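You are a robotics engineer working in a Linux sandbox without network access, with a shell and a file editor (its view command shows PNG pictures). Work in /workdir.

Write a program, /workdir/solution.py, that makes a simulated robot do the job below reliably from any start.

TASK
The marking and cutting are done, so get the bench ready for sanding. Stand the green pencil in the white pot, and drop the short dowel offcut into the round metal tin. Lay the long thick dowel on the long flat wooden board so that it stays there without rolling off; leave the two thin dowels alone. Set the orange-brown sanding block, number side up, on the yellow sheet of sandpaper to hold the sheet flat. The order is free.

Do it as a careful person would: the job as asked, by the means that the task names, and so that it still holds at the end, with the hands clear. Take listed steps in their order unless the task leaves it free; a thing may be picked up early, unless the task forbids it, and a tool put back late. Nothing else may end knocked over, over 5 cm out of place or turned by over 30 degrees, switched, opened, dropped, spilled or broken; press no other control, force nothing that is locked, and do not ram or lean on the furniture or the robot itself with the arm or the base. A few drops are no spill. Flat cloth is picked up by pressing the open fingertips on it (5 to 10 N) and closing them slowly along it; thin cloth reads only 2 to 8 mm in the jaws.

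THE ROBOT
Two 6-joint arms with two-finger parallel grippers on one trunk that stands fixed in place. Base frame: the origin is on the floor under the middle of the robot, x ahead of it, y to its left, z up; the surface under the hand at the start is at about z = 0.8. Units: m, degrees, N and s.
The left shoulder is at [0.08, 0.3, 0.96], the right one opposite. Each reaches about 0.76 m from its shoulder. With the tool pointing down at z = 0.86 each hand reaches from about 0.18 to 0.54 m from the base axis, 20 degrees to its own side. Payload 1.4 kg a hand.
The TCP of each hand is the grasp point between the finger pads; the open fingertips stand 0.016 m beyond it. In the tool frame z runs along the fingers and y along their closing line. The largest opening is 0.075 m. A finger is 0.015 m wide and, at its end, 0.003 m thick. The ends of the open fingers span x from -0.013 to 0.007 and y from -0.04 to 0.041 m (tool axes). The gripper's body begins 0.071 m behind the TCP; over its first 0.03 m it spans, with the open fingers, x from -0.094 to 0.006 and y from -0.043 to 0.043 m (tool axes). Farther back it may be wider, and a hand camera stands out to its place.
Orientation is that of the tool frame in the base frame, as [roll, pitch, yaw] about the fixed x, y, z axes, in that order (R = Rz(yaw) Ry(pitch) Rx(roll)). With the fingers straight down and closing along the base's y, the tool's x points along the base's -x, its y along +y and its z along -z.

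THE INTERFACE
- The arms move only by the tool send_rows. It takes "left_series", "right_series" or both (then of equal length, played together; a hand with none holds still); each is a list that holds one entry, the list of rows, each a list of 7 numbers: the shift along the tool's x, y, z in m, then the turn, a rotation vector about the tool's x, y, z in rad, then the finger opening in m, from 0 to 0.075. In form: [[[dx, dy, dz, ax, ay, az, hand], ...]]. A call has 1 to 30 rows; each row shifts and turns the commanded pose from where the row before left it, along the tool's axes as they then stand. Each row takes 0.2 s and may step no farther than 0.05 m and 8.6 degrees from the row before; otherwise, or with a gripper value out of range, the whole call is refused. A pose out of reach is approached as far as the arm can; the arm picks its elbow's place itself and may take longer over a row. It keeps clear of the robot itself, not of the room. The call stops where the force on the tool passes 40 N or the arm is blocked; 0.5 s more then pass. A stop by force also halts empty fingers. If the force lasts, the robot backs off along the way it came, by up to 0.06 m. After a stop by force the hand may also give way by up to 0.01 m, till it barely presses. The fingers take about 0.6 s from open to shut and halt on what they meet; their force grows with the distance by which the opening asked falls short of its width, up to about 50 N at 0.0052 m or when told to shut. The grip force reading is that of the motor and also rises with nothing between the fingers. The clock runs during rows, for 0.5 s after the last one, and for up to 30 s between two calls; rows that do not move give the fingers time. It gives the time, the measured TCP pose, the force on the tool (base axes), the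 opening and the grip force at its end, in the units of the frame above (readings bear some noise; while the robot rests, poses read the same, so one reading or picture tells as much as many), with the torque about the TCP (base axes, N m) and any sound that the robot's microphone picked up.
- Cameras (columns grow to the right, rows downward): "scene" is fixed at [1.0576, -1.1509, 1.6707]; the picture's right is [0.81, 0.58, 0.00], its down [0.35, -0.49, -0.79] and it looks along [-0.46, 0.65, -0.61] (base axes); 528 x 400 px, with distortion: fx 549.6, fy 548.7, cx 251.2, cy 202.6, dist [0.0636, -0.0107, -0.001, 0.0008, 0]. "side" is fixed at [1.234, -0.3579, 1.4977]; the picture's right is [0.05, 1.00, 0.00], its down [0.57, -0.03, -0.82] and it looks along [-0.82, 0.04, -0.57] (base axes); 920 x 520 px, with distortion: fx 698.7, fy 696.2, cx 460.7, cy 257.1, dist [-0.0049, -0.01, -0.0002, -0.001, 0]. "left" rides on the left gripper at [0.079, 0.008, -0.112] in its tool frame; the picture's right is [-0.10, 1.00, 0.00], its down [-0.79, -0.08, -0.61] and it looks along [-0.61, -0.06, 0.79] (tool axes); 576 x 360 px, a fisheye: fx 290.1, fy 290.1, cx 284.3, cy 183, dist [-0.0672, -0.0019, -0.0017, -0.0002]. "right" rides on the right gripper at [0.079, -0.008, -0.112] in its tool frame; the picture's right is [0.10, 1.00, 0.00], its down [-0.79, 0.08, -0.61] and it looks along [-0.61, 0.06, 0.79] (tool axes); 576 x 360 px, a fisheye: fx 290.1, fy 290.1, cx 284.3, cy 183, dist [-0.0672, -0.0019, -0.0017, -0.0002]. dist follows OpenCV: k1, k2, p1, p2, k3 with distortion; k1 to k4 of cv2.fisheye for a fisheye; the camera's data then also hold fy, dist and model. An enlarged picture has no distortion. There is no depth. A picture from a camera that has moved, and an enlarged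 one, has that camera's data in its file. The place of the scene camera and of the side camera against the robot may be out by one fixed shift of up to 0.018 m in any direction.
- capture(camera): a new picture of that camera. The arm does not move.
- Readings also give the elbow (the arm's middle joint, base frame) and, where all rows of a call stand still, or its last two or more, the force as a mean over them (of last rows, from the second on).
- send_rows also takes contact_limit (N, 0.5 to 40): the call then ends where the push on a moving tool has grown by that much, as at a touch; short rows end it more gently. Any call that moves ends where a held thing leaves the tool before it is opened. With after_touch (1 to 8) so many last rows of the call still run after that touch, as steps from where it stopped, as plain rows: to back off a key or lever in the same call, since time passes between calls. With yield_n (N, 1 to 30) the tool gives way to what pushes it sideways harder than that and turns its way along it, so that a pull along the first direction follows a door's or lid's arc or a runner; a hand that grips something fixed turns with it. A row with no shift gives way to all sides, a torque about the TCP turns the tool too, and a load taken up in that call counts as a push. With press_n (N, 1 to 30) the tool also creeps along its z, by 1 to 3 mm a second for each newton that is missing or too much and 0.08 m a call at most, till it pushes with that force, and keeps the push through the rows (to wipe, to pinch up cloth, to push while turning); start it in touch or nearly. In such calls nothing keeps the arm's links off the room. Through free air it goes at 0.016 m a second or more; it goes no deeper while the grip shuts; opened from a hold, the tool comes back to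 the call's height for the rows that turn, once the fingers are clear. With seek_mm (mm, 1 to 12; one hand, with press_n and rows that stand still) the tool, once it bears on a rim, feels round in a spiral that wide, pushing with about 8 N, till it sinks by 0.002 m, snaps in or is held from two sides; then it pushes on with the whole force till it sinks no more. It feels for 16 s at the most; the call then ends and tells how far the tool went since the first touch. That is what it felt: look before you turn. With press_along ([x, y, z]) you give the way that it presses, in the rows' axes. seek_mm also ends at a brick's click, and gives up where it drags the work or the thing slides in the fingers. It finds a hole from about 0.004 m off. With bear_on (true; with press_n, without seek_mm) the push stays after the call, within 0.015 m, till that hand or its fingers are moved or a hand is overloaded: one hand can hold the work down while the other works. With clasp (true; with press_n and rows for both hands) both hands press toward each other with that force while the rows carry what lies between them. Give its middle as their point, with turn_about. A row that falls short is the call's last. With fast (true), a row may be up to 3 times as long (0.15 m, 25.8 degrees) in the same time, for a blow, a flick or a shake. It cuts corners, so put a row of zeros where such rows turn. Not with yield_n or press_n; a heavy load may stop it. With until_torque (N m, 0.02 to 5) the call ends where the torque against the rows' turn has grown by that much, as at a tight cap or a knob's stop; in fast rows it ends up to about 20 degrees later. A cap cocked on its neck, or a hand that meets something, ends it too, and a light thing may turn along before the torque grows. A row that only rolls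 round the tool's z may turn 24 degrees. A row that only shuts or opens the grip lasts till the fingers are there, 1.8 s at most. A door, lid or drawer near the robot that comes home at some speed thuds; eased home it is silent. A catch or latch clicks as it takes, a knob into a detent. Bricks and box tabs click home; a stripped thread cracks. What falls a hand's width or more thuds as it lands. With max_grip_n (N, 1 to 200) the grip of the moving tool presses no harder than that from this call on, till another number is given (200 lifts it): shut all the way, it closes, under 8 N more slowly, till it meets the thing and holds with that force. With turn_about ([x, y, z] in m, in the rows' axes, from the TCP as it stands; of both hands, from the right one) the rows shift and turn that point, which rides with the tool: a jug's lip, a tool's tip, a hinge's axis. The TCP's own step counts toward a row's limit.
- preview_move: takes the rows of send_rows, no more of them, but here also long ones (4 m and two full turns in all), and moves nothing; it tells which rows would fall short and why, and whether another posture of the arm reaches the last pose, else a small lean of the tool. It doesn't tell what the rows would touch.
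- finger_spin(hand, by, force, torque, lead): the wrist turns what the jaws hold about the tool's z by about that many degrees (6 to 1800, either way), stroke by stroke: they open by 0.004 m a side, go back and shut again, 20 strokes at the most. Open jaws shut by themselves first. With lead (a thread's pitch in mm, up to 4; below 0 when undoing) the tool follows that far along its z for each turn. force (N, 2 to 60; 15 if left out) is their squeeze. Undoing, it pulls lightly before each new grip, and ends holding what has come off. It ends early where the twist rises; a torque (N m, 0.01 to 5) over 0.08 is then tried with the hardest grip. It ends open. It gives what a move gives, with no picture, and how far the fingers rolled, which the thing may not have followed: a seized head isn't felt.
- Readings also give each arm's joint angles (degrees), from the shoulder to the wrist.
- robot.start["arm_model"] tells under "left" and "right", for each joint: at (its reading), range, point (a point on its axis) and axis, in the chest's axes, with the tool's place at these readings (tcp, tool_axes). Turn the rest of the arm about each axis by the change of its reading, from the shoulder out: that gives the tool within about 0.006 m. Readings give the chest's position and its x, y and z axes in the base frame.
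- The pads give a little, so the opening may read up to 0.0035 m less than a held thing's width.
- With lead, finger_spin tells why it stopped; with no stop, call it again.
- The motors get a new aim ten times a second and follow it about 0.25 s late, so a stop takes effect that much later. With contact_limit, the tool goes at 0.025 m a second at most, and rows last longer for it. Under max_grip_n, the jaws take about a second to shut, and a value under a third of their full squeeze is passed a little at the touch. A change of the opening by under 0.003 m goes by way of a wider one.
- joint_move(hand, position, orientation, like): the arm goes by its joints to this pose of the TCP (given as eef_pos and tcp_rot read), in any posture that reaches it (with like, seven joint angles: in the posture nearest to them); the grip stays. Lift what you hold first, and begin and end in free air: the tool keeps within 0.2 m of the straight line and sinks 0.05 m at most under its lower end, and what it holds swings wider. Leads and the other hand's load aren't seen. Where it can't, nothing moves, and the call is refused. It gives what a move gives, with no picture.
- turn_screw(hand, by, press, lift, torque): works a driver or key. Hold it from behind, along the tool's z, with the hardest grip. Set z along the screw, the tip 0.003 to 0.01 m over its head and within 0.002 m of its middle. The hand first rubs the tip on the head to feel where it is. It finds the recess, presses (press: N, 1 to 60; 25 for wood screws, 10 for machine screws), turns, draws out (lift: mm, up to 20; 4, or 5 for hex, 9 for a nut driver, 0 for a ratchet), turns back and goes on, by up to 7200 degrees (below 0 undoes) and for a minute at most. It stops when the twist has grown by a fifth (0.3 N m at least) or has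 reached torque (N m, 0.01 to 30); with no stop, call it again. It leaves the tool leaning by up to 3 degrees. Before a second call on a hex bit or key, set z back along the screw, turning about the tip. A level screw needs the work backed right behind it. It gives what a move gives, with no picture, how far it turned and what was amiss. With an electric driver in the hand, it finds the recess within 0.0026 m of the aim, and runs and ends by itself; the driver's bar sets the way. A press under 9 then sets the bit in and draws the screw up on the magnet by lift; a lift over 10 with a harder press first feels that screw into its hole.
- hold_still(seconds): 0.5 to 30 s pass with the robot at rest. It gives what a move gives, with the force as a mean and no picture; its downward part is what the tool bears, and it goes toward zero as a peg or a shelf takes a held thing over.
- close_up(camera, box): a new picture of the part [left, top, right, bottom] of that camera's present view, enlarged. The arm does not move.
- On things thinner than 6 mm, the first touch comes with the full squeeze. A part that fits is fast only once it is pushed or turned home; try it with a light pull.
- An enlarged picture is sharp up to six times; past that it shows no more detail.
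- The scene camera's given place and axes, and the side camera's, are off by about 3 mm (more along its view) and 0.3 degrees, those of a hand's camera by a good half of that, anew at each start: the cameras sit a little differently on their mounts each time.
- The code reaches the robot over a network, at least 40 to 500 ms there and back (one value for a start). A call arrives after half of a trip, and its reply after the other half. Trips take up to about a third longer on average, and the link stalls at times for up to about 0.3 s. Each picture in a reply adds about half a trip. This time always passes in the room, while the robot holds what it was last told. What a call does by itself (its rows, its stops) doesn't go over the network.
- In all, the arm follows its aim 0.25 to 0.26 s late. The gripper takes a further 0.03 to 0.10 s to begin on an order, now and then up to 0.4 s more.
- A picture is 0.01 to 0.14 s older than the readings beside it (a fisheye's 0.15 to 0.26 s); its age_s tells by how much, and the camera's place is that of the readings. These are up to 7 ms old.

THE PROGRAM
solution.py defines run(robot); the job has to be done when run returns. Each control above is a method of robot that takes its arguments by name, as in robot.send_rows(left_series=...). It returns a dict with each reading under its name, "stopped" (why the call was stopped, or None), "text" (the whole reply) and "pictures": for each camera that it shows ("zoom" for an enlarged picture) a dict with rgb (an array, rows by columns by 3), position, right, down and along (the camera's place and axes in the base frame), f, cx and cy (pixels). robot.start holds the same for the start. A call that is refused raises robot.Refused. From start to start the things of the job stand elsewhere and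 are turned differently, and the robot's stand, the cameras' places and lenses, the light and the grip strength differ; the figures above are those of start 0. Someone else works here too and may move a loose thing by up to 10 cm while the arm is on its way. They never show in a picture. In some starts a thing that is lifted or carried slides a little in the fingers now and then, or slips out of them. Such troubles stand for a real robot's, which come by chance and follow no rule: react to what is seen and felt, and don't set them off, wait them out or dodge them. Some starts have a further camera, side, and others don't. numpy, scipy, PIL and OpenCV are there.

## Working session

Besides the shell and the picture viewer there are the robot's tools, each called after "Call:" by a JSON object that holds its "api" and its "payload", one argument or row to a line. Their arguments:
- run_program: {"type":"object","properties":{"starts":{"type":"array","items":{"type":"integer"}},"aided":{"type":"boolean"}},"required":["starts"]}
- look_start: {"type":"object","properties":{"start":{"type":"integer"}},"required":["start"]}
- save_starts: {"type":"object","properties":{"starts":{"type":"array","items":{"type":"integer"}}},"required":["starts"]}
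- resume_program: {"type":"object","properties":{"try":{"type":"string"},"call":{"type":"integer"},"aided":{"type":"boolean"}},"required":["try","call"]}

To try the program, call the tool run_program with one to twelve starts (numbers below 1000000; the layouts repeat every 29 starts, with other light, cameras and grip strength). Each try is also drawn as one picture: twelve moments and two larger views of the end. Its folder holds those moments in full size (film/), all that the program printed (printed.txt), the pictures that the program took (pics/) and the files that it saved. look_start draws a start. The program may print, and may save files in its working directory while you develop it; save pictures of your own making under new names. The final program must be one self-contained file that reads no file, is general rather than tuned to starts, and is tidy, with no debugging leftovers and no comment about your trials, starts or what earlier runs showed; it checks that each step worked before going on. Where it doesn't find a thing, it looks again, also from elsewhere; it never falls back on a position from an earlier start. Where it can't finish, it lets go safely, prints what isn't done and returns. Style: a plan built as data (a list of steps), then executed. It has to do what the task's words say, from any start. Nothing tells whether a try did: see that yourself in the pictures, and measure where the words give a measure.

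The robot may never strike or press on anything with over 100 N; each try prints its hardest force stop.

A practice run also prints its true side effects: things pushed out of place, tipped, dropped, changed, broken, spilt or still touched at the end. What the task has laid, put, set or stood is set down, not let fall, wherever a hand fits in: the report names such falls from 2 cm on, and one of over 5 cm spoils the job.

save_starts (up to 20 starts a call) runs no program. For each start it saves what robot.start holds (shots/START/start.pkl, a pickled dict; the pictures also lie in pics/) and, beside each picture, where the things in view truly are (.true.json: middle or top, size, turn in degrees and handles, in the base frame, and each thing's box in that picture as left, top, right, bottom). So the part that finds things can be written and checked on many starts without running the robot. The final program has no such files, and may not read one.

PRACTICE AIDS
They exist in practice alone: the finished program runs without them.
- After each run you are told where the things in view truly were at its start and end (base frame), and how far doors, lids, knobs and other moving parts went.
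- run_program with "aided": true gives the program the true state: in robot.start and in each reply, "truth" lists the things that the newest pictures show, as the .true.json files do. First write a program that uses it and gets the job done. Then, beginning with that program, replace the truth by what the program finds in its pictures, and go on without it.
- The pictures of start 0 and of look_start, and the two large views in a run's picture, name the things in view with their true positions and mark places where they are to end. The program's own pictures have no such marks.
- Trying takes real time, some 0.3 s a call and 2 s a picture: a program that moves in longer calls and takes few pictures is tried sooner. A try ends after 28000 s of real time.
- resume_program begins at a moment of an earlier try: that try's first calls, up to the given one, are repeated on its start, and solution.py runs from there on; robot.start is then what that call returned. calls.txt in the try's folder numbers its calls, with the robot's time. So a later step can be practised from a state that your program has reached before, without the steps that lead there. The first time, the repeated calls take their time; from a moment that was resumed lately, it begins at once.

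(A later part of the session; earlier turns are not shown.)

Call:
{"api": "run_program", "payload": {
  "starts": [215,220,222,221,227,228,229,230,231,232,233,234],
  "aided": true
}}

```text
start 215: the program ran to its end; ended at 371 s after 213 calls; force stops 0; side effects: none; picture: runs/022_start215/film.png
truly, at the start (base frame, m): pencil middle [0.461, -0.38, 0.804], turned -90.0 degrees; pen pot middle [0.519, -0.536, 0.85], turned 63.0 degrees; dowel end middle [0.619, -0.417, 0.815], turned 76.0 degrees; scrap tin middle [0.602, -0.314, 0.835], turned 65.0 degrees; thick four-spot dowel middle [0.395, -0.305, 0.816], turned -90.0 degrees; backer board top top [0.281, -0.382, 0.838], turned 93.0 degrees; coarse sanding block middle [0.569, 0.058, 0.816], turned -150.0 degrees; sandpaper sheet middle [0.52, -0.16, 0.8], its own corners [[0.599, -0.204, 0.8], [0.579, -0.091, 0.8], [0.441, -0.115, 0.8], [0.461, -0.229, 0.8]], 100% lying open; tape measure middle [0.29, 0.27, 0.833], turned 110.0 degrees; sander switch middle [0.401, 0.457, 0.887], slid to 0.0 (shut 0.0, open 0.016); backer board middle [0.281, -0.382, 0.819], turned 93.0 degrees; palm sander middle [0.365, 0.474, 0.867], turned 164.0 degrees; battery pack middle [0.289, 0.518, 0.885], turned 162.0 degrees; fine sanding block middle [0.65, 0.28, 0.816], turned 82.0 degrees; thin dowel middle [0.697, -0.29, 0.808], turned 90.0 degrees; thin dowel middle [0.736, -0.32, 0.808], turned 90.0 degrees
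truly, at the end (base frame, m): pencil middle [0.536, -0.54, 0.882], turned 166.0 degrees; pen pot middle [0.519, -0.536, 0.85], turned 63.0 degrees; dowel end middle [0.577, -0.31, 0.819], turned 48.0 degrees; scrap tin middle [0.602, -0.314, 0.835], turned 65.0 degrees; thick four-spot dowel middle [0.282, -0.382, 0.854], turned -87.0 degrees; backer board top top [0.281, -0.382, 0.838], turned 93.0 degrees; coarse sanding block middle [0.519, -0.16, 0.816], turned -170.0 degrees; sandpaper sheet middle [0.52, -0.16, 0.8], its own corners [[0.599, -0.205, 0.8], [0.579, -0.091, 0.8], [0.441, -0.115, 0.801], [0.461, -0.229, 0.8]], 100% lying open; tape measure middle [0.29, 0.27, 0.833], turned 110.0 degrees; sander switch middle [0.401, 0.457, 0.887], slid to 0.0 (shut 0.0, open 0.016); backer board middle [0.281, -0.382, 0.819], turned 93.0 degrees; palm sander middle [0.365, 0.474, 0.867], turned 164.0 degrees; battery pack middle [0.289, 0.518, 0.885], turned 162.0 degrees; fine sanding block middle [0.65, 0.28, 0.816], turned 82.0 degrees
truly, parts that move: sander switch slides from 0 (shut) to 16 (open) mm: 0 at the start, 0 to 0 on the way, 0 at the end; drill direction switch slides from -6 (shut) to 6 (open) mm: 6 at the start, 6 to 6 on the way, 6 at the end
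While trying to lay the thick dowel on the board: the dowel slipped out of the fingers
#35 STOPPED stopped in row 1 (right hand): the held thing left the tool; the commanded pose is now the measured one
While clearing the right hand: stopped in row 1 (right hand): the held thing left the tool; the commanded pose is now the measured one
#121 JUMP right block 82 
124 backed off block
The bench is ready for sanding.

start 220: the program ran to its end; ended at 315 s after 191 calls; force stops 0; side effects: none; picture: runs/022_start220/film.png
truly, at the start (base frame, m): pencil middle [0.534, -0.419, 0.804], turned -176.0 degrees; pen pot middle [0.496, -0.589, 0.85], turned -26.0 degrees; dowel end middle [0.611, -0.523, 0.815], turned -107.0 degrees; scrap tin middle [0.528, -0.306, 0.835], turned -89.0 degrees; thick four-spot dowel middle [0.4, -0.33, 0.816], turned 90.0 degrees; backer board top top [0.281, -0.332, 0.838], turned 93.0 degrees; coarse sanding block middle [0.558, 0.153, 0.816], turned 48.0 degrees; sandpaper sheet middle [0.52, -0.11, 0.8], its own corners [[0.599, -0.154, 0.8], [0.579, -0.041, 0.8], [0.441, -0.065, 0.8], [0.461, -0.179, 0.8]], 100% lying open; tape measure middle [0.29, 0.32, 0.833], turned 110.0 degrees; sander switch middle [0.401, 0.507, 0.887], slid to 0.0 (shut 0.0, open 0.016); palm sander middle [0.365, 0.524, 0.867], turned 164.0 degrees; fine sanding block middle [0.65, 0.33, 0.816], turned 82.0 degrees; cordless drill middle [0.349, -0.858, 0.936], turned -62.0 degrees; battery pack middle [0.348, -0.856, 0.823], turned -62.0 degrees; drill direction switch middle [0.351, -0.85, 0.962], slid to 0.006 (shut -0.006, open 0.006); battery pack middle [0.289, 0.568, 0.885], turned 162.0 degrees
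truly, at the end (base frame, m): pencil middle [0.506, -0.573, 0.884], turned 46.0 degrees; pen pot middle [0.496, -0.589, 0.85], turned -26.0 degrees; dowel end middle [0.521, -0.314, 0.819], turned -10.0 degrees; scrap tin middle [0.528, -0.306, 0.835], turned -89.0 degrees; thick four-spot dowel middle [0.283, -0.331, 0.854], turned 93.0 degrees; backer board top top [0.281, -0.332, 0.838], turned 93.0 degrees; coarse sanding block middle [0.516, -0.108, 0.816], turned -10.0 degrees; sandpaper sheet middle [0.52, -0.11, 0.8], its own corners [[0.599, -0.155, 0.8], [0.579, -0.041, 0.8], [0.441, -0.065, 0.8], [0.461, -0.179, 0.8]], 100% lying open; tape measure middle [0.29, 0.32, 0.833], turned 110.0 degrees; backer board middle [0.281, -0.332, 0.819], turned 93.0 degrees; sander switch middle [0.401, 0.507, 0.887], slid to 0.0 (shut 0.0, open 0.016); palm sander middle [0.365, 0.524, 0.867], turned 164.0 degrees; fine sanding block middle [0.65, 0.33, 0.816], turned 82.0 degrees
truly, parts that move: sander switch slides from 0 (shut) to 16 (open) mm: 0 at the start, 0 to 0 on the way, 0 at the end; drill direction switch slides from -6 (shut) to 6 (open) mm: 6 at the start, 6 to 6 on the way, 6 at the end; drill speed switch slides from 0 (shut) to 14 (open) mm: 0 at the start, 0 to 0 on the way, 0 at the end; spare bar clamp release lever turns from 0 (shut) to 22 (open) degrees: -0 at the start, -0 to -0 on the way, -0 at the end; spare bar clamp trigger turns from 0 (shut) to 24 (open) degrees: -0 at the start, -0 to -0 on the way, -0 at the end
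#95 JUMP left block 88 
98 backed off block
The bench is ready for sanding.

start 222: the program ran to its end; ended at 464 s after 260 calls; force stops 0; side effects: none; picture: runs/022_start222/film.png
truly, at the start (base frame, m): pencil middle [0.559, -0.421, 0.804], turned -150.0 degrees; pen pot middle [0.593, -0.705, 0.85], turned 149.0 degrees; dowel end middle [0.605, -0.514, 0.815], turned -144.0 degrees; scrap tin middle [0.594, -0.287, 0.835], turned 98.0 degrees; thick four-spot dowel middle [0.45, -0.38, 0.816], turned 90.0 degrees; backer board top top [0.331, -0.382, 0.838], turned 93.0 degrees; coarse sanding block middle [0.633, 0.005, 0.816], turned 56.0 degrees; sandpaper sheet middle [0.57, -0.16, 0.8], its own corners [[0.649, -0.204, 0.8], [0.629, -0.091, 0.8], [0.491, -0.115, 0.8], [0.511, -0.229, 0.8]], 100% lying open; tape measure middle [0.34, 0.27, 0.833], turned 110.0 degrees; sander switch middle [0.451, 0.457, 0.887], slid to 0.0 (shut 0.0, open 0.016); palm sander middle [0.415, 0.474, 0.867], turned 164.0 degrees; battery pack middle [0.339, 0.518, 0.885], turned 162.0 degrees; backer board middle [0.331, -0.382, 0.819], turned 93.0 degrees; fine sanding block middle [0.7, 0.28, 0.816], turned 82.0 degrees; cordless drill middle [0.399, -0.908, 0.936], turned -62.0 degrees; battery pack middle [0.398, -0.906, 0.823], turned -62.0 degrees
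truly, at the end (base frame, m): pencil middle [0.611, -0.707, 0.882], turned 180.0 degrees; pen pot middle [0.593, -0.705, 0.85], turned 149.0 degrees; dowel end middle [0.578, -0.308, 0.819], turned -36.0 degrees; scrap tin middle [0.593, -0.287, 0.835], turned 98.0 degrees; thick four-spot dowel middle [0.45, -0.38, 0.816], turned 90.0 degrees; backer board top top [0.331, -0.382, 0.838], turned 93.0 degrees; coarse sanding block middle [0.57, -0.161, 0.816], turned 10.0 degrees; sandpaper sheet middle [0.57, -0.16, 0.8], its own corners [[0.649, -0.205, 0.8], [0.629, -0.091, 0.8], [0.491, -0.116, 0.801], [0.511, -0.229, 0.8]], 100% lying open; tape measure middle [0.34, 0.27, 0.833], turned 110.0 degrees; palm sander middle [0.415, 0.474, 0.867], turned 164.0 degrees; spare bar clamp middle [0.713, -0.988, 0.811], turned -80.0 degrees; spare bar clamp release lever middle [0.645, -0.925, 0.81], turned to -0.0 degrees (shut 0.0, open 22.0); drill direction switch middle [0.401, -0.9, 0.962], slid to 0.006 (shut -0.006, open 0.006); drill speed switch middle [0.407, -0.922, 1.028], slid to 0.0 (shut 0.0, open 0.014); cordless drill middle [0.399, -0.908, 0.936], turned -62.0 degrees; drill trigger middle [0.406, -0.922, 0.95], slid to -0.0 (shut 0.0, open 0.01)
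truly, parts that move: sander switch slides from 0 (shut) to 16 (open) mm: 0 at the start, 0 to 0 on the way, 0 at the end; drill direction switch slides from -6 (shut) to 6 (open) mm: 6 at the start, 6 to 6 on the way, 6 at the end; spare bar clamp release lever turns from 0 (shut) to 22 (open) degrees: -0 at the start, -0 to -0 on the way, -0 at the end; spare bar clamp trigger turns from 0 (shut) to 24 (open) degrees: -0 at the start, -0 to -0 on the way, -0 at the end; drill speed switch slides from 0 (shut) to 14 (open) mm: 0 at the start, 0 to 0 on the way, 0 at the end; drill trigger slides from 0 (shut) to 10 (open) mm: -0 at the start, -0 to -0 on the way, -0 at the end
earing the right hand: there is no free way for the right hand
While clearing the right hand: there is no free way for the right hand
While trying to stand the pencil in the pot: there is no free way for the right hand
While clearing the right hand: there is no free way for the right hand
While clearing the right hand: there is no free way for the right hand
226 check dowel_lies_on_board False in 4 calls
While trying to stand the pencil in the pot: there is no free way for the right hand
While clearing the right hand: there is no free way for the right hand
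While clearing the right hand: there is no free way for the right hand
While trying to lay the thick dowel on the board: there is no free way for the right hand
While clearing the right hand: there is no free way for the right hand
While clearing the right hand: there is no free way for the right hand
While trying to lay the thick dowel on the board: there is no free way for the right hand
While clearing the right hand: there is no free way for the right hand
While clearing the right hand: there is no free way for the right hand
While trying to lay the thick dowel on the board: there is no free way for the right hand
While clearing the right hand: there is no free way for the right hand
While clearing the right hand: there is no free way for the right hand
While trying to stand the pencil in the pot: there is no free way for the right hand
While clearing the right hand: there is no free way for the right hand
While clearing the right hand: there is no free way for the right hand
While trying to stand the pencil in the pot: there is no free way for the right hand
While clearing the right hand: there is no free way for the right hand
While clearing the right hand: there is no free way for the right hand
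While trying to stand the pencil in the pot: there is no free way for the right hand
While clearing the right hand: there is no free way for the right hand
While clearing the right hand: there is no free way for the right hand
251 check dowel_lies_on_board False in 4 calls
While trying to stand the pencil in the pot: there is no free way for the right hand
While clearing the right hand: there is no free way for the right hand
While clearing the right hand: there is no free way for the right hand
While clearing the right hand: there is no free way for the right hand
While clearing the right hand: there is no free way for the right hand
Not done: lay the thick dowel on the board; stand the pencil in the pot

start 221: the program ran to its end; ended at 1208 s after 469 calls; force stops 3, the hardest at 40 N; side effects: none; picture: runs/022_start221/film.png
truly, at the start (base frame, m): pencil middle [0.529, -0.322, 0.804], turned -75.0 degrees; pen pot middle [0.551, -0.697, 0.85], turned -72.0 degrees; dowel end middle [0.685, -0.574, 0.815], turned 121.0 degrees; scrap tin middle [0.64, -0.316, 0.835], turned -4.0 degrees; thick four-spot dowel middle [0.45, -0.38, 0.816], turned 90.0 degrees; backer board top top [0.331, -0.382, 0.838], turned 93.0 degrees; coarse sanding block middle [0.629, 0.075, 0.816], turned -107.0 degrees; sandpaper sheet middle [0.57, -0.16, 0.8], its own corners [[0.649, -0.204, 0.8], [0.629, -0.091, 0.8], [0.491, -0.115, 0.8], [0.511, -0.229, 0.8]], 100% lying open; tape measure middle [0.34, 0.27, 0.833], turned 110.0 degrees; backer board middle [0.331, -0.382, 0.819], turned 93.0 degrees; sander switch middle [0.451, 0.457, 0.887], slid to 0.0 (shut 0.0, open 0.016); palm sander middle [0.415, 0.474, 0.867], turned 164.0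 degrees; battery pack middle [0.339, 0.518, 0.885], turned 162.0 degrees; fine sanding block middle [0.7, 0.28, 0.816], turned 82.0 degrees; thin dowel middle [0.747, -0.29, 0.808], turned 90.0 degrees; thin dowel middle [0.786, -0.32, 0.808], turned 90.0 degrees
truly, at the end (base frame, m): pencil middle [0.537, -0.684, 0.883], turned 138.0 degrees; pen pot middle [0.551, -0.697, 0.85], turned -72.0 degrees; dowel end middle [0.593, -0.296, 0.819], turned 73.0 degrees; scrap tin middle [0.62, -0.297, 0.835], turned 7.0 degrees; thick four-spot dowel middle [0.333, -0.379, 0.854], turned 93.0 degrees; backer board top top [0.331, -0.382, 0.838], turned 93.0 degrees; coarse sanding block middle [0.566, -0.164, 0.816], turned -162.0 degrees; sandpaper sheet middle [0.569, -0.16, 0.8], its own corners [[0.648, -0.204, 0.8], [0.627, -0.091, 0.8], [0.49, -0.116, 0.801], [0.51, -0.229, 0.8]], 100% lying open; tape measure middle [0.34, 0.27, 0.833], turned 110.0 degrees; backer board middle [0.331, -0.382, 0.819], turned 93.0 degrees; sander switch middle [0.451, 0.457, 0.887], slid to 0.0 (shut 0.0, open 0.016); battery pack middle [0.339, 0.518, 0.885], turned 162.0 degrees; palm sander middle [0.415, 0.474, 0.867], turned 164.0 degrees
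truly, parts that move: sander switch slides from 0 (shut) to 16 (open) mm: 0 at the start, 0 to 0 on the way, 0 at the end; spare bar clamp release lever turns from 0 (shut) to 22 (open) degrees: -0 at the start, -0 to -0 on the way, -0 at the end; drill speed switch slides from 0 (shut) to 14 (open) mm: 0 at the start, 0 to 0 on the way, 0 at the end; drill direction switch slides from -6 (shut) to 6 (open) mm: 6 at the start, 6 to 6 on the way, 6 at the end; drill trigger slides from 0 (shut) to 10 (open) mm: -0 at the start, -0 to -0 on the way, -0 at the end
#80 STOPPED stopped in row 15 (right hand): the force on the tool passed its limit at 40 N (the readings are from after the stop); the commanded pose is now the measured one
While trying to drop the offcut into the tin: stopped in row 15 (right hand): the force on the tool passed its limit at 40 N (the readings are from after the stop); the commanded pose is now the measu
#82 STOPPED stopped in row 4 (right hand): the force on the tool passed its limit at 40 N (the readings are from after the stop); the commanded pose is now the measured one
While clearing the right hand: stopped in row 4 (right hand): the force on the tool passed its limit at 40 N (the readings are from after the stop); the commanded pose is now the measured one
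#84 STOPPED stopped in row 4 (right hand): the force on the tool passed its limit at 40 N (the readings are from after the stop); the commanded pose is now the measured one
While clearing the right hand: stopped in row 4 (right hand): the force on the tool passed its limit at 40 N (the readings are from after the stop); the commanded pose is now the measured one
#85 JUMP scene tin 26 
91 amiss {'offcut'}
While trying to drop the offcut into the tin: the offcut cannot be found
#169 JUMP right offcut 236 
175 amiss {'offcut'}
188 backed off offcut
194 amiss {'offcut'}
207 backed off offcut
213 amiss {'offcut'}
226 backed off offcut
232 amiss {'offcut'}
245 backed off offcut
251 amiss {'offcut'}
264 backed off offcut
While trying to drop the offcut into the tin: the hand does not get over the offcut
346 check offcut_is_in_tin False in 0 calls
While trying to drop the offcut into the tin: the offcut cannot be gripped where it is
While trying to drop the offcut into the tin: the offcut cannot be gripped where it is
While trying to drop the offcut into the tin: the offcut cannot be gripped where it is
408 check offcut_is_in_tin False in 0 calls
While trying to drop the offcut into the tin: the offcut cannot be gripped where it is
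While trying to drop the offcut into the tin: the offcut cannot be gripped where it is
While trying to drop the offcut into the tin: the offcut cannot be gripped where it is
463 check offcut_is_in_tin False in 0 calls
Not done: drop the offcut into the tin

start 227: the program ran to its end; ended at 357 s after 204 calls; force stops 0; side effects: none; picture: runs/022_start227/film.png
truly, at the start (base frame, m): pencil middle [0.446, -0.407, 0.804], turned 90.0 degrees; pen pot middle [0.589, -0.602, 0.85], turned -167.0 degrees; dowel end middle [0.579, -0.496, 0.815], turned 11.0 degrees; scrap tin middle [0.555, -0.397, 0.835], turned -11.0 degrees; thick four-spot dowel middle [0.4, -0.38, 0.816], turned 90.0 degrees; backer board top top [0.281, -0.382, 0.838], turned 93.0 degrees; coarse sanding block middle [0.483, 0.062, 0.816], turned 162.0 degrees; sandpaper sheet middle [0.52, -0.16, 0.8], its own corners [[0.599, -0.204, 0.8], [0.579, -0.091, 0.8], [0.441, -0.115, 0.8], [0.461, -0.229, 0.8]], 100% lying open; tape measure middle [0.29, 0.27, 0.833], turned 110.0 degrees; sander switch middle [0.401, 0.457, 0.887], slid to 0.0 (shut 0.0, open 0.016); backer board middle [0.281, -0.382, 0.819], turned 93.0 degrees; palm sander middle [0.365, 0.474, 0.867], turned 164.0 degrees; battery pack middle [0.289, 0.518, 0.885], turned 162.0 degrees; fine sanding block middle [0.65, 0.28, 0.816], turned 82.0 degrees; thin dowel middle [0.697, -0.29, 0.808], turned 90.0 degrees; thin dowel middle [0.736, -0.32, 0.808], turned 90.0 degrees
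truly, at the end (base frame, m): pencil middle [0.591, -0.621, 0.883], turned -94.0 degrees; pen pot middle [0.589, -0.602, 0.85], turned -166.0 degrees; dowel end middle [0.539, -0.376, 0.82], turned -150.0 degrees; scrap tin middle [0.555, -0.397, 0.835], turned -11.0 degrees; thick four-spot dowel middle [0.281, -0.383, 0.854], turned 93.0 degrees; backer board top top [0.281, -0.382, 0.838], turned 93.0 degrees; coarse sanding block middle [0.518, -0.159, 0.816], turned -168.0 degrees; sandpaper sheet middle [0.521, -0.16, 0.8], its own corners [[0.6, -0.204, 0.8], [0.579, -0.091, 0.8], [0.441, -0.116, 0.801], [0.462, -0.229, 0.8]], 100% lying open; tape measure middle [0.29, 0.27, 0.833], turned 110.0 degrees; sander switch middle [0.401, 0.457, 0.887], slid to 0.0 (shut 0.0, open 0.016); backer board middle [0.281, -0.382, 0.819], turned 93.0 degrees; palm sander middle [0.365, 0.474, 0.867], turned 164.0 degrees; battery pack middle [0.289, 0.518, 0.885], turned 162.0 degrees; fine sanding block middle [0.65, 0.28, 0.816], turned 82.0 degrees
truly, parts that move: sander switch slides from 0 (shut) to 16 (open) mm: 0 at the start, 0 to 0 on the way, 0 at the end; drill direction switch slides from -6 (shut) to 6 (open) mm: 6 at the start, 6 to 6 on the way, 6 at the end; drill speed switch slides from 0 (shut) to 14 (open) mm: 0 at the start, 0 to 0 on the way, 0 at the end; spare bar clamp release lever turns from 0 (shut) to 22 (open) degrees: -0 at the start, -0 to -0 on the way, -0 at the end
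#38 STOPPED stopped in row 9 (right hand): the held thing left the tool; the commanded pose is now the measured one
While trying to lay the thick dowel on the board: the dowel slipped out of the fingers
#43 JUMP scene dowel 99 
#129 JUMP right block 41 right
The bench is ready for sanding.

start 228: the program ran to its end; ended at 456 s after 241 calls; force stops 0; side effects: none; picture: runs/022_start228/film.png
truly, at the start (base frame, m): pencil middle [0.589, -0.471, 0.804], turned 125.0 degrees; pen pot middle [0.545, -0.627, 0.85], turned 167.0 degrees; dowel end middle [0.683, -0.524, 0.815], turned -128.0 degrees; scrap tin middle [0.561, -0.281, 0.835], turned -73.0 degrees; thick four-spot dowel middle [0.45, -0.33, 0.816], turned 90.0 degrees; backer board top top [0.331, -0.332, 0.838], turned 93.0 degrees; coarse sanding block middle [0.584, 0.035, 0.816], turned -63.0 degrees; sandpaper sheet middle [0.57, -0.11, 0.8], its own corners [[0.649, -0.154, 0.8], [0.629, -0.041, 0.8], [0.491, -0.065, 0.8], [0.511, -0.179, 0.8]], 100% lying open; tape measure middle [0.34, 0.32, 0.833], turned 110.0 degrees; sander switch middle [0.451, 0.507, 0.887], slid to 0.0 (shut 0.0, open 0.016); palm sander middle [0.415, 0.524, 0.867], turned 164.0 degrees; battery pack middle [0.339, 0.568, 0.885], turned 162.0 degrees; fine sanding block middle [0.7, 0.33, 0.816], turned 82.0 degrees; backer board middle [0.331, -0.332, 0.819], turned 93.0 degrees; cordless drill middle [0.399, -0.858, 0.936], turned -62.0 degrees; battery pack middle [0.398, -0.856, 0.823], turned -62.0 degrees
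truly, at the end (base frame, m): pencil middle [0.544, -0.608, 0.883], turned 95.0 degrees; pen pot middle [0.545, -0.627, 0.85], turned 167.0 degrees; dowel end middle [0.554, -0.291, 0.819], turned -63.0 degrees; scrap tin middle [0.561, -0.281, 0.835], turned -73.0 degrees; thick four-spot dowel middle [0.333, -0.33, 0.854], turned 93.0 degrees; backer board top top [0.331, -0.332, 0.838], turned 93.0 degrees; coarse sanding block middle [0.57, -0.108, 0.816], turned -10.0 degrees; sandpaper sheet middle [0.549, -0.108, 0.8], its own corners [[0.628, -0.153, 0.8], [0.608, -0.039, 0.8], [0.47, -0.064, 0.8], [0.49, -0.177, 0.8]], 100% lying open; tape measure middle [0.34, 0.32, 0.833], turned 110.0 degrees; backer board middle [0.331, -0.332, 0.819], turned 93.0 degrees; sander switch middle [0.451, 0.507, 0.887], slid to 0.0 (shut 0.0, open 0.016); battery pack middle [0.339, 0.568, 0.885], turned 162.0 degrees; palm sander middle [0.415, 0.524, 0.867], turned 164.0 degrees
truly, parts that move: sander switch slides from 0 (shut) to 16 (open) mm: 0 at the start, 0 to 0 on the way, 0 at the end; drill direction switch slides from -6 (shut) to 6 (open) mm: 6 at the start, 6 to 6 on the way, 6 at the end; drill trigger slides from 0 (shut) to 10 (open) mm: -0 at the start, -0 to -0 on the way, -0 at the end; drill speed switch slides from 0 (shut) to 14 (open) mm: 0 at the start, 0 to 0 on the way, 0 at the end; spare bar clamp release lever turns from 0 (shut) to 22 (open) degrees: -0 at the start, -0 to -0 on the way, -0 at the end
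#106 JUMP left block 25 left
173 check block_lies_on_sheet True in 51 calls
240 check block_lies_on_sheet True in 21 calls
The bench is ready for sanding.

start 229: the program ran to its end; ended at 320 s after 180 calls; force stops 0; side effects: none; picture: runs/022_start229/film.png
truly, at the start (base frame, m): pencil middle [0.456, -0.341, 0.804], turned 100.0 degrees; pen pot middle [0.501, -0.674, 0.85], turned 143.0 degrees; dowel end middle [0.551, -0.482, 0.815], turned 37.0 degrees; scrap tin middle [0.571, -0.369, 0.835], turned 12.0 degrees; thick four-spot dowel middle [0.387, -0.355, 0.816], turned 91.0 degrees; backer board top top [0.281, -0.382, 0.838], turned 93.0 degrees; coarse sanding block middle [0.568, 0.092, 0.816], turned -151.0 degrees; sandpaper sheet middle [0.52, -0.16, 0.8], its own corners [[0.599, -0.204, 0.8], [0.579, -0.091, 0.8], [0.441, -0.115, 0.8], [0.461, -0.229, 0.8]], 100% lying open; tape measure middle [0.29, 0.27, 0.833], turned 110.0 degrees; sander switch middle [0.401, 0.457, 0.887], slid to 0.0 (shut 0.0, open 0.016); backer board middle [0.281, -0.382, 0.819], turned 93.0 degrees; palm sander middle [0.365, 0.474, 0.867], turned 164.0 degrees; battery pack middle [0.289, 0.518, 0.885], turned 162.0 degrees; fine sanding block middle [0.65, 0.28, 0.816], turned 82.0 degrees; thin dowel middle [0.697, -0.29, 0.808], turned 90.0 degrees; thin dowel middle [0.736, -0.32, 0.808], turned 90.0 degrees
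truly, at the end (base frame, m): pencil middle [0.5, -0.655, 0.883], turned 107.0 degrees; pen pot middle [0.501, -0.674, 0.85], turned 143.0 degrees; dowel end middle [0.575, -0.371, 0.819], turned 6.0 degrees; scrap tin middle [0.571, -0.369, 0.835], turned 11.0 degrees; thick four-spot dowel middle [0.281, -0.382, 0.854], turned 93.0 degrees; backer board top top [0.281, -0.382, 0.838], turned 93.0 degrees; coarse sanding block middle [0.533, -0.156, 0.816], turned -171.0 degrees; sandpaper sheet middle [0.534, -0.157, 0.8], its own corners [[0.613, -0.202, 0.8], [0.594, -0.089, 0.8], [0.456, -0.113, 0.801], [0.475, -0.226, 0.8]], 100% lying open; tape measure middle [0.29, 0.27, 0.833], turned 110.0 degrees; sander switch middle [0.401, 0.457, 0.887], slid to 0.0 (shut 0.0, open 0.016); backer board middle [0.281, -0.382, 0.819], turned 93.0 degrees; palm sander middle [0.365, 0.474, 0.867], turned 164.0 degrees; battery pack middle [0.289, 0.518, 0.885], turned 162.0 degrees; fine sanding block middle [0.65, 0.28, 0.816], turned 82.0 degrees
truly, parts that move: sander switch slides from 0 (shut) to 16 (open) mm: 0 at the start, 0 to 0 on the way, 0 at the end; drill chuck turns from 0 (shut) to 360 (open) degrees: 0 at the start, 0 to 0 on the way, 0 at the end; drill direction switch slides from -6 (shut) to 6 (open) mm: 6 at the start, 6 to 6 on the way, 6 at the end; drill speed switch slides from 0 (shut) to 14 (open) mm: 0 at the start, 0 to 0 on the way, 0 at the end; drill trigger slides from 0 (shut) to 10 (open) mm: -0 at the start, -0 to -0 on the way, -0 at the end
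#123 JUMP scene block 12 
#123 JUMP scene sheet 16 
The bench is ready for sanding.

start 230: the program ran to its end; ended at 1448 s after 650 calls; force stops 0; side effects: rail on the floor; picture: runs/022_start230/film.png
truly, at the start (base frame, m): pencil middle [0.608, -0.507, 0.804], turned 27.0 degrees; pen pot middle [0.543, -0.696, 0.85], turned 75.0 degrees; dowel end middle [0.625, -0.626, 0.815], turned -61.0 degrees; scrap tin middle [0.579, -0.353, 0.835], turned 151.0 degrees; thick four-spot dowel middle [0.45, -0.43, 0.816], turned 90.0 degrees; backer board top top [0.331, -0.432, 0.838], turned 93.0 degrees; coarse sanding block middle [0.609, 0.037, 0.816], turned 79.0 degrees; sandpaper sheet middle [0.57, -0.21, 0.8], its own corners [[0.649, -0.254, 0.8], [0.629, -0.141, 0.8], [0.491, -0.165, 0.8], [0.511, -0.279, 0.8]], 100% lying open; tape measure middle [0.34, 0.22, 0.833], turned 110.0 degrees; sander switch middle [0.451, 0.407, 0.887], slid to 0.0 (shut 0.0, open 0.016); palm sander middle [0.415, 0.424, 0.867], turned 164.0 degrees; battery pack middle [0.339, 0.468, 0.885], turned 162.0 degrees; backer board middle [0.331, -0.432, 0.819], turned 93.0 degrees; fine sanding block middle [0.7, 0.23, 0.816], turned 82.0 degrees; cordless drill middle [0.399, -0.958, 0.936], turned -62.0 degrees; battery pack middle [0.398, -0.956, 0.823], turned -62.0 degrees
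truly, at the end (base frame, m): pencil middle [0.52, -0.686, 0.89], turned -24.0 degrees; pen pot middle [0.543, -0.696, 0.85], turned 75.0 degrees; dowel end middle [0.564, -0.33, 0.819], turned -156.0 degrees; scrap tin middle [0.579, -0.353, 0.835], turned 151.0 degrees; thick four-spot dowel middle [-0.33, -0.624, 0.016], turned -179.0 degrees; backer board top top [0.331, -0.432, 0.838], turned 93.0 degrees; coarse sanding block middle [0.561, -0.21, 0.816], turned 10.0 degrees; sandpaper sheet middle [0.57, -0.21, 0.8], its own corners [[0.649, -0.254, 0.8], [0.629, -0.141, 0.8], [0.491, -0.166, 0.801], [0.511, -0.279, 0.8]], 100% lying open; battery pack middle [0.339, 0.468, 0.885], turned 162.0 degrees; sander switch middle [0.451, 0.407, 0.887], slid to 0.0 (shut 0.0, open 0.016); tape measure middle [0.34, 0.22, 0.833], turned 110.0 degrees; palm sander middle [0.415, 0.424, 0.867], turned 164.0 degrees; backer board middle [0.331, -0.432, 0.819], turned 93.0 degrees
truly, parts that move: sander switch slides from 0 (shut) to 16 (open) mm: 0 at the start, 0 to 0 on the way, 0 at the end; drill direction switch slides from -6 (shut) to 6 (open) mm: 6 at the start, 6 to 6 on the way, 6 at the end; drill speed switch slides from 0 (shut) to 14 (open) mm: 0 at the start, 0 to 0 on the way, 0 at the end; drill trigger slides from 0 (shut) to 10 (open) mm: -0 at the start, -0 to -0 on the way, -0 at the end
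#24 JUMP right dowel 64 
27 backed off dowel
While trying to lay the thick dowel on the board: the dowel slipped out of the fingers
#49 STOPPED stopped in row 5 (right hand): the held thing left the tool; the commanded pose is now the measured one
While clearing the right hand: stopped in row 5 (right hand): the held thing left the tool; the commanded pose is now the measured one
While trying to lay the thick dowel on the board: the dowel cannot be found
While trying to lay the thick dowel on the board: the dowel cannot be found
While trying to lay the thick dowel on the board: the dowel cannot be found
While trying to lay the thick dowel on the board: the dowel cannot be found
While trying to lay the thick dowel on the board: the dowel cannot be found
While trying to lay the thick dowel on the board: the dowel cannot be found
While trying to lay the thick dowel on the board: the dowel cannot be found
While trying to lay the thick dowel on the board: the dowel cannot be found
While trying to lay the thick dowel on the board: the dowel cannot be found
While trying to lay the thick dowel on the board: the dowel cannot be found
While trying to lay the thick dowel on the board: the dowel cannot be found
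Not done: lay the thick dowel on the board

start 231: the program ran to its end; ended at 304 s after 176 calls; force stops 0; side effects: none; picture: runs/022_start231/film.png
truly, at the start (base frame, m): pencil middle [0.501, -0.429, 0.804], turned 85.0 degrees; pen pot middle [0.644, -0.598, 0.85], turned 96.0 degrees; dowel end middle [0.571, -0.594, 0.815], turned 84.0 degrees; scrap tin middle [0.619, -0.363, 0.835], turned 53.0 degrees; thick four-spot dowel middle [0.45, -0.38, 0.816], turned 90.0 degrees; backer board top top [0.331, -0.382, 0.838], turned 93.0 degrees; coarse sanding block middle [0.526, 0.036, 0.816], turned 90.0 degrees; sandpaper sheet middle [0.57, -0.16, 0.8], its own corners [[0.649, -0.204, 0.8], [0.629, -0.091, 0.8], [0.491, -0.115, 0.8], [0.511, -0.229, 0.8]], 100% lying open; tape measure middle [0.34, 0.27, 0.833], turned 110.0 degrees; sander switch middle [0.451, 0.457, 0.887], slid to 0.0 (shut 0.0, open 0.016); palm sander middle [0.415, 0.474, 0.867], turned 164.0 degrees; battery pack middle [0.339, 0.518, 0.885], turned 162.0 degrees; backer board middle [0.331, -0.382, 0.819], turned 93.0 degrees; fine sanding block middle [0.7, 0.28, 0.816], turned 82.0 degrees; cordless drill middle [0.399, -0.908, 0.936], turned -62.0 degrees; battery pack middle [0.398, -0.906, 0.823], turned -62.0 degrees
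truly, at the end (base frame, m): pencil middle [0.662, -0.6, 0.883], turned -7.0 degrees; pen pot middle [0.644, -0.598, 0.85], turned 96.0 degrees; dowel end middle [0.614, -0.356, 0.819], turned 72.0 degrees; scrap tin middle [0.619, -0.363, 0.835], turned 53.0 degrees; thick four-spot dowel middle [0.332, -0.382, 0.854], turned 93.0 degrees; backer board top top [0.331, -0.382, 0.838], turned 93.0 degrees; coarse sanding block middle [0.585, -0.156, 0.816], turned 9.0 degrees; sandpaper sheet middle [0.585, -0.157, 0.8], its own corners [[0.663, -0.203, 0.8], [0.646, -0.09, 0.8], [0.508, -0.11, 0.801], [0.524, -0.224, 0.8]], 100% lying open; tape measure middle [0.34, 0.27, 0.833], turned 110.0 degrees; backer board middle [0.331, -0.382, 0.819], turned 93.0 degrees; sander switch middle [0.451, 0.457, 0.887], slid to 0.0 (shut 0.0, open 0.016); battery pack middle [0.339, 0.518, 0.885], turned 162.0 degrees; palm sander middle [0.415, 0.474, 0.867], turned 164.0 degrees
truly, parts that move: sander switch slides from 0 (shut) to 16 (open) mm: 0 at the start, 0 to 0 on the way, 0 at the end; drill direction switch slides from -6 (shut) to 6 (open) mm: 6 at the start, 6 to 6 on the way, 6 at the end; spare bar clamp release lever turns from 0 (shut) to 22 (open) degrees: -0 at the start, -0 to -0 on the way, -0 at the end; drill speed switch slides from 0 (shut) to 14 (open) mm: 0 at the start, 0 to 0 on the way, 0 at the end; spare bar clamp trigger turns from 0 (shut) to 24 (open) degrees: -0 at the start, -0 to -0 on the way, -0 at the end
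The bench is ready for sanding.

start 232: the program ran to its end; ended at 298 s after 173 calls; force stops 0; side effects: none; picture: runs/022_start232/film.png
truly, at the start (base frame, m): pencil middle [0.525, -0.286, 0.804], turned -82.0 degrees; pen pot middle [0.561, -0.638, 0.85], turned -158.0 degrees; dowel end middle [0.548, -0.509, 0.815], turned -111.0 degrees; scrap tin middle [0.623, -0.327, 0.835], turned -22.0 degrees; thick four-spot dowel middle [0.45, -0.33, 0.816], turned 90.0 degrees; backer board top top [0.331, -0.332, 0.838], turned 93.0 degrees; coarse sanding block middle [0.553, 0.095, 0.816], turned 18.0 degrees; sandpaper sheet middle [0.57, -0.11, 0.8], its own corners [[0.649, -0.154, 0.8], [0.629, -0.041, 0.8], [0.491, -0.065, 0.8], [0.511, -0.179, 0.8]], 100% lying open; tape measure middle [0.34, 0.32, 0.833], turned 110.0 degrees; sander switch middle [0.451, 0.507, 0.887], slid to 0.0 (shut 0.0, open 0.016); palm sander middle [0.415, 0.524, 0.867], turned 164.0 degrees; battery pack middle [0.339, 0.568, 0.885], turned 162.0 degrees; fine sanding block middle [0.7, 0.33, 0.816], turned 82.0 degrees; cordless drill middle [0.399, -0.858, 0.936], turned -62.0 degrees; battery pack middle [0.398, -0.856, 0.823], turned -62.0 degrees; drill direction switch middle [0.401, -0.85, 0.962], slid to 0.006 (shut -0.006, open 0.006)
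truly, at the end (base frame, m): pencil middle [0.57, -0.654, 0.883], turned 132.0 degrees; pen pot middle [0.561, -0.638, 0.85], turned -158.0 degrees; dowel end middle [0.647, -0.338, 0.819], turned -140.0 degrees; scrap tin middle [0.623, -0.327, 0.835], turned -22.0 degrees; thick four-spot dowel middle [0.333, -0.333, 0.854], turned 93.0 degrees; backer board top top [0.331, -0.332, 0.838], turned 93.0 degrees; coarse sanding block middle [0.566, -0.112, 0.816], turned 10.0 degrees; sandpaper sheet middle [0.57, -0.11, 0.8], its own corners [[0.649, -0.154, 0.8], [0.629, -0.041, 0.8], [0.491, -0.066, 0.801], [0.511, -0.179, 0.8]], 100% lying open; tape measure middle [0.34, 0.32, 0.833], turned 110.0 degrees; backer board middle [0.331, -0.332, 0.819], turned 93.0 degrees; sander switch middle [0.451, 0.507, 0.887], slid to 0.0 (shut 0.0, open 0.016); palm sander middle [0.415, 0.524, 0.867], turned 164.0 degrees
truly, parts that move: sander switch slides from 0 (shut) to 16 (open) mm: 0 at the start, 0 to 0 on the way, 0 at the end; drill direction switch slides from -6 (shut) to 6 (open) mm: 6 at the start, 6 to 6 on the way, 6 at the end; drill speed switch slides from 0 (shut) to 14 (open) mm: 0 at the start, 0 to 0 on the way, 0 at the end; spare bar clamp release lever turns from 0 (shut) to 22 (open) degrees: -0 at the start, -0 to -0 on the way, -0 at the end; drill trigger slides from 0 (shut) to 10 (open) mm: -0 at the start, -0 to -0 on the way, -0 at the end; drill chuck turns from 0 (shut) to 360 (open) degrees: 0 at the start, 0 to 0 on the way, 0 at the end; spare bar clamp trigger turns from 0 (shut) to 24 (open) degrees: -0 at the start, -0 to -0 on the way, -0 at the end; spare bar clamp sliding jaw slides from 0 (shut) to 155 (open) mm: 35 at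 the start, 35 to 35 on the way, 35 at the end
The bench is ready for sanding.

start 233: the program ran to its end; ended at 376 s after 178 calls; force stops 0; side effects: none; picture: runs/022_start233/film.png
truly, at the start (base frame, m): pencil middle [0.52, -0.36, 0.804], turned 90.0 degrees; pen pot middle [0.648, -0.51, 0.85], turned -112.0 degrees; dowel end middle [0.67, -0.424, 0.815], turned 175.0 degrees; scrap tin middle [0.62, -0.252, 0.835], turned -135.0 degrees; thick four-spot dowel middle [0.45, -0.33, 0.816], turned 90.0 degrees; backer board top top [0.331, -0.332, 0.838], turned 93.0 degrees; coarse sanding block middle [0.551, 0.134, 0.816], turned 5.0 degrees; sandpaper sheet middle [0.57, -0.11, 0.8], its own corners [[0.649, -0.154, 0.8], [0.629, -0.041, 0.8], [0.491, -0.065, 0.8], [0.511, -0.179, 0.8]], 100% lying open; tape measure middle [0.34, 0.32, 0.833], turned 110.0 degrees; sander switch middle [0.451, 0.507, 0.887], slid to 0.0 (shut 0.0, open 0.016); palm sander middle [0.415, 0.524, 0.867], turned 164.0 degrees; battery pack middle [0.339, 0.568, 0.885], turned 162.0 degrees; cordless drill middle [0.399, -0.858, 0.936], turned -62.0 degrees; battery pack middle [0.398, -0.856, 0.823], turned -62.0 degrees; drill direction switch middle [0.401, -0.85, 0.962], slid to 0.006 (shut -0.006, open 0.006); fine sanding block middle [0.7, 0.33, 0.816], turned 82.0 degrees
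truly, at the end (base frame, m): pencil middle [0.656, -0.526, 0.882], turned 117.0 degrees; pen pot middle [0.648, -0.51, 0.85], turned -112.0 degrees; dowel end middle [0.594, -0.246, 0.819], turned -110.0 degrees; scrap tin middle [0.62, -0.252, 0.835], turned -135.0 degrees; thick four-spot dowel middle [0.332, -0.332, 0.854], turned 93.0 degrees; backer board top top [0.331, -0.332, 0.838], turned 93.0 degrees; coarse sanding block middle [0.565, -0.111, 0.816], turned 20.0 degrees; sandpaper sheet middle [0.57, -0.11, 0.8], its own corners [[0.649, -0.155, 0.8], [0.629, -0.041, 0.8], [0.491, -0.066, 0.801], [0.511, -0.179, 0.8]], 100% lying open; tape measure middle [0.34, 0.32, 0.833], turned 110.0 degrees; backer board middle [0.331, -0.332, 0.819], turned 93.0 degrees; sander switch middle [0.451, 0.507, 0.887], slid to 0.0 (shut 0.0, open 0.016); palm sander middle [0.415, 0.524, 0.867], turned 164.0 degrees
truly, parts that move: sander switch slides from 0 (shut) to 16 (open) mm: 0 at the start, 0 to 0 on the way, 0 at the end; drill direction switch slides from -6 (shut) to 6 (open) mm: 6 at the start, 6 to 6 on the way, 6 at the end; drill speed switch slides from 0 (shut) to 14 (open) mm: 0 at the start, 0 to 0 on the way, 0 at the end; spare bar clamp release lever turns from 0 (shut) to 22 (open) degrees: -0 at the start, -0 to -0 on the way, -0 at the end; spare bar clamp trigger turns from 0 (shut) to 24 (open) degrees: -0 at the start, -0 to -0 on the way, -0 at the end
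The bench is ready for sanding.

start 234: the program ran to its end; ended at 338 s after 182 calls; force stops 0; side effects: none; picture: runs/022_start234/film.png
truly, at the start (base frame, m): pencil middle [0.53, -0.292, 0.804], turned -91.0 degrees; pen pot middle [0.607, -0.566, 0.85], turned -43.0 degrees; dowel end middle [0.622, -0.398, 0.815], turned 8.0 degrees; scrap tin middle [0.652, -0.274, 0.835], turned 149.0 degrees; thick four-spot dowel middle [0.45, -0.28, 0.816], turned 90.0 degrees; backer board top top [0.331, -0.282, 0.838], turned 93.0 degrees; coarse sanding block middle [0.645, 0.124, 0.816], turned -69.0 degrees; sandpaper sheet middle [0.57, -0.06, 0.8], its own corners [[0.649, -0.104, 0.8], [0.629, 0.009, 0.8], [0.491, -0.015, 0.8], [0.511, -0.129, 0.8]], 100% lying open; tape measure middle [0.34, 0.37, 0.833], turned 110.0 degrees; sander switch middle [0.451, 0.557, 0.887], slid to 0.0 (shut 0.0, open 0.016); cordless drill middle [0.399, -0.808, 0.936], turned -62.0 degrees; battery pack middle [0.398, -0.806, 0.823], turned -62.0 degrees; drill direction switch middle [0.401, -0.8, 0.962], slid to 0.006 (shut -0.006, open 0.006); palm sander middle [0.415, 0.574, 0.867], turned 164.0 degrees; drill trigger middle [0.406, -0.822, 0.95], slid to -0.0 (shut 0.0, open 0.01); fine sanding block middle [0.7, 0.38, 0.816], turned 82.0 degrees
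truly, at the end (base frame, m): pencil middle [0.601, -0.549, 0.882], turned -70.0 degrees; pen pot middle [0.607, -0.566, 0.85], turned -43.0 degrees; dowel end middle [0.667, -0.255, 0.82], turned -45.0 degrees; scrap tin middle [0.652, -0.274, 0.835], turned 149.0 degrees; thick four-spot dowel middle [0.332, -0.281, 0.854], turned 93.0 degrees; backer board top top [0.331, -0.282, 0.838], turned 93.0 degrees; coarse sanding block middle [0.57, -0.061, 0.816], turned 10.0 degrees; sandpaper sheet middle [0.57, -0.059, 0.8], its own corners [[0.649, -0.103, 0.8], [0.629, 0.01, 0.8], [0.491, -0.015, 0.801], [0.511, -0.128, 0.8]], 100% lying open; tape measure middle [0.34, 0.37, 0.833], turned 110.0 degrees; backer board middle [0.331, -0.282, 0.819], turned 93.0 degrees; palm sander middle [0.415, 0.574, 0.867], turned 164.0 degrees
truly, parts that move: sander switch slides from 0 (shut) to 16 (open) mm: 0 at the start, 0 to 0 on the way, 0 at the end; drill direction switch slides from -6 (shut) to 6 (open) mm: 6 at the start, 6 to 6 on the way, 6 at the end; drill trigger slides from 0 (shut) to 10 (open) mm: -0 at the start, -0 to -0 on the way, -0 at the end; drill speed switch slides from 0 (shut) to 14 (open) mm: 0 at the start, 0 to 0 on the way, 0 at the end; spare bar clamp release lever turns from 0 (shut) to 22 (open) degrees: -0 at the start, -0 to -0 on the way, -0 at the end; spare bar clamp trigger turns from 0 (shut) to 24 (open) degrees: -0 at the start, -0 to -0 on the way, -0 at the end
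The bench is ready for sanding.
```

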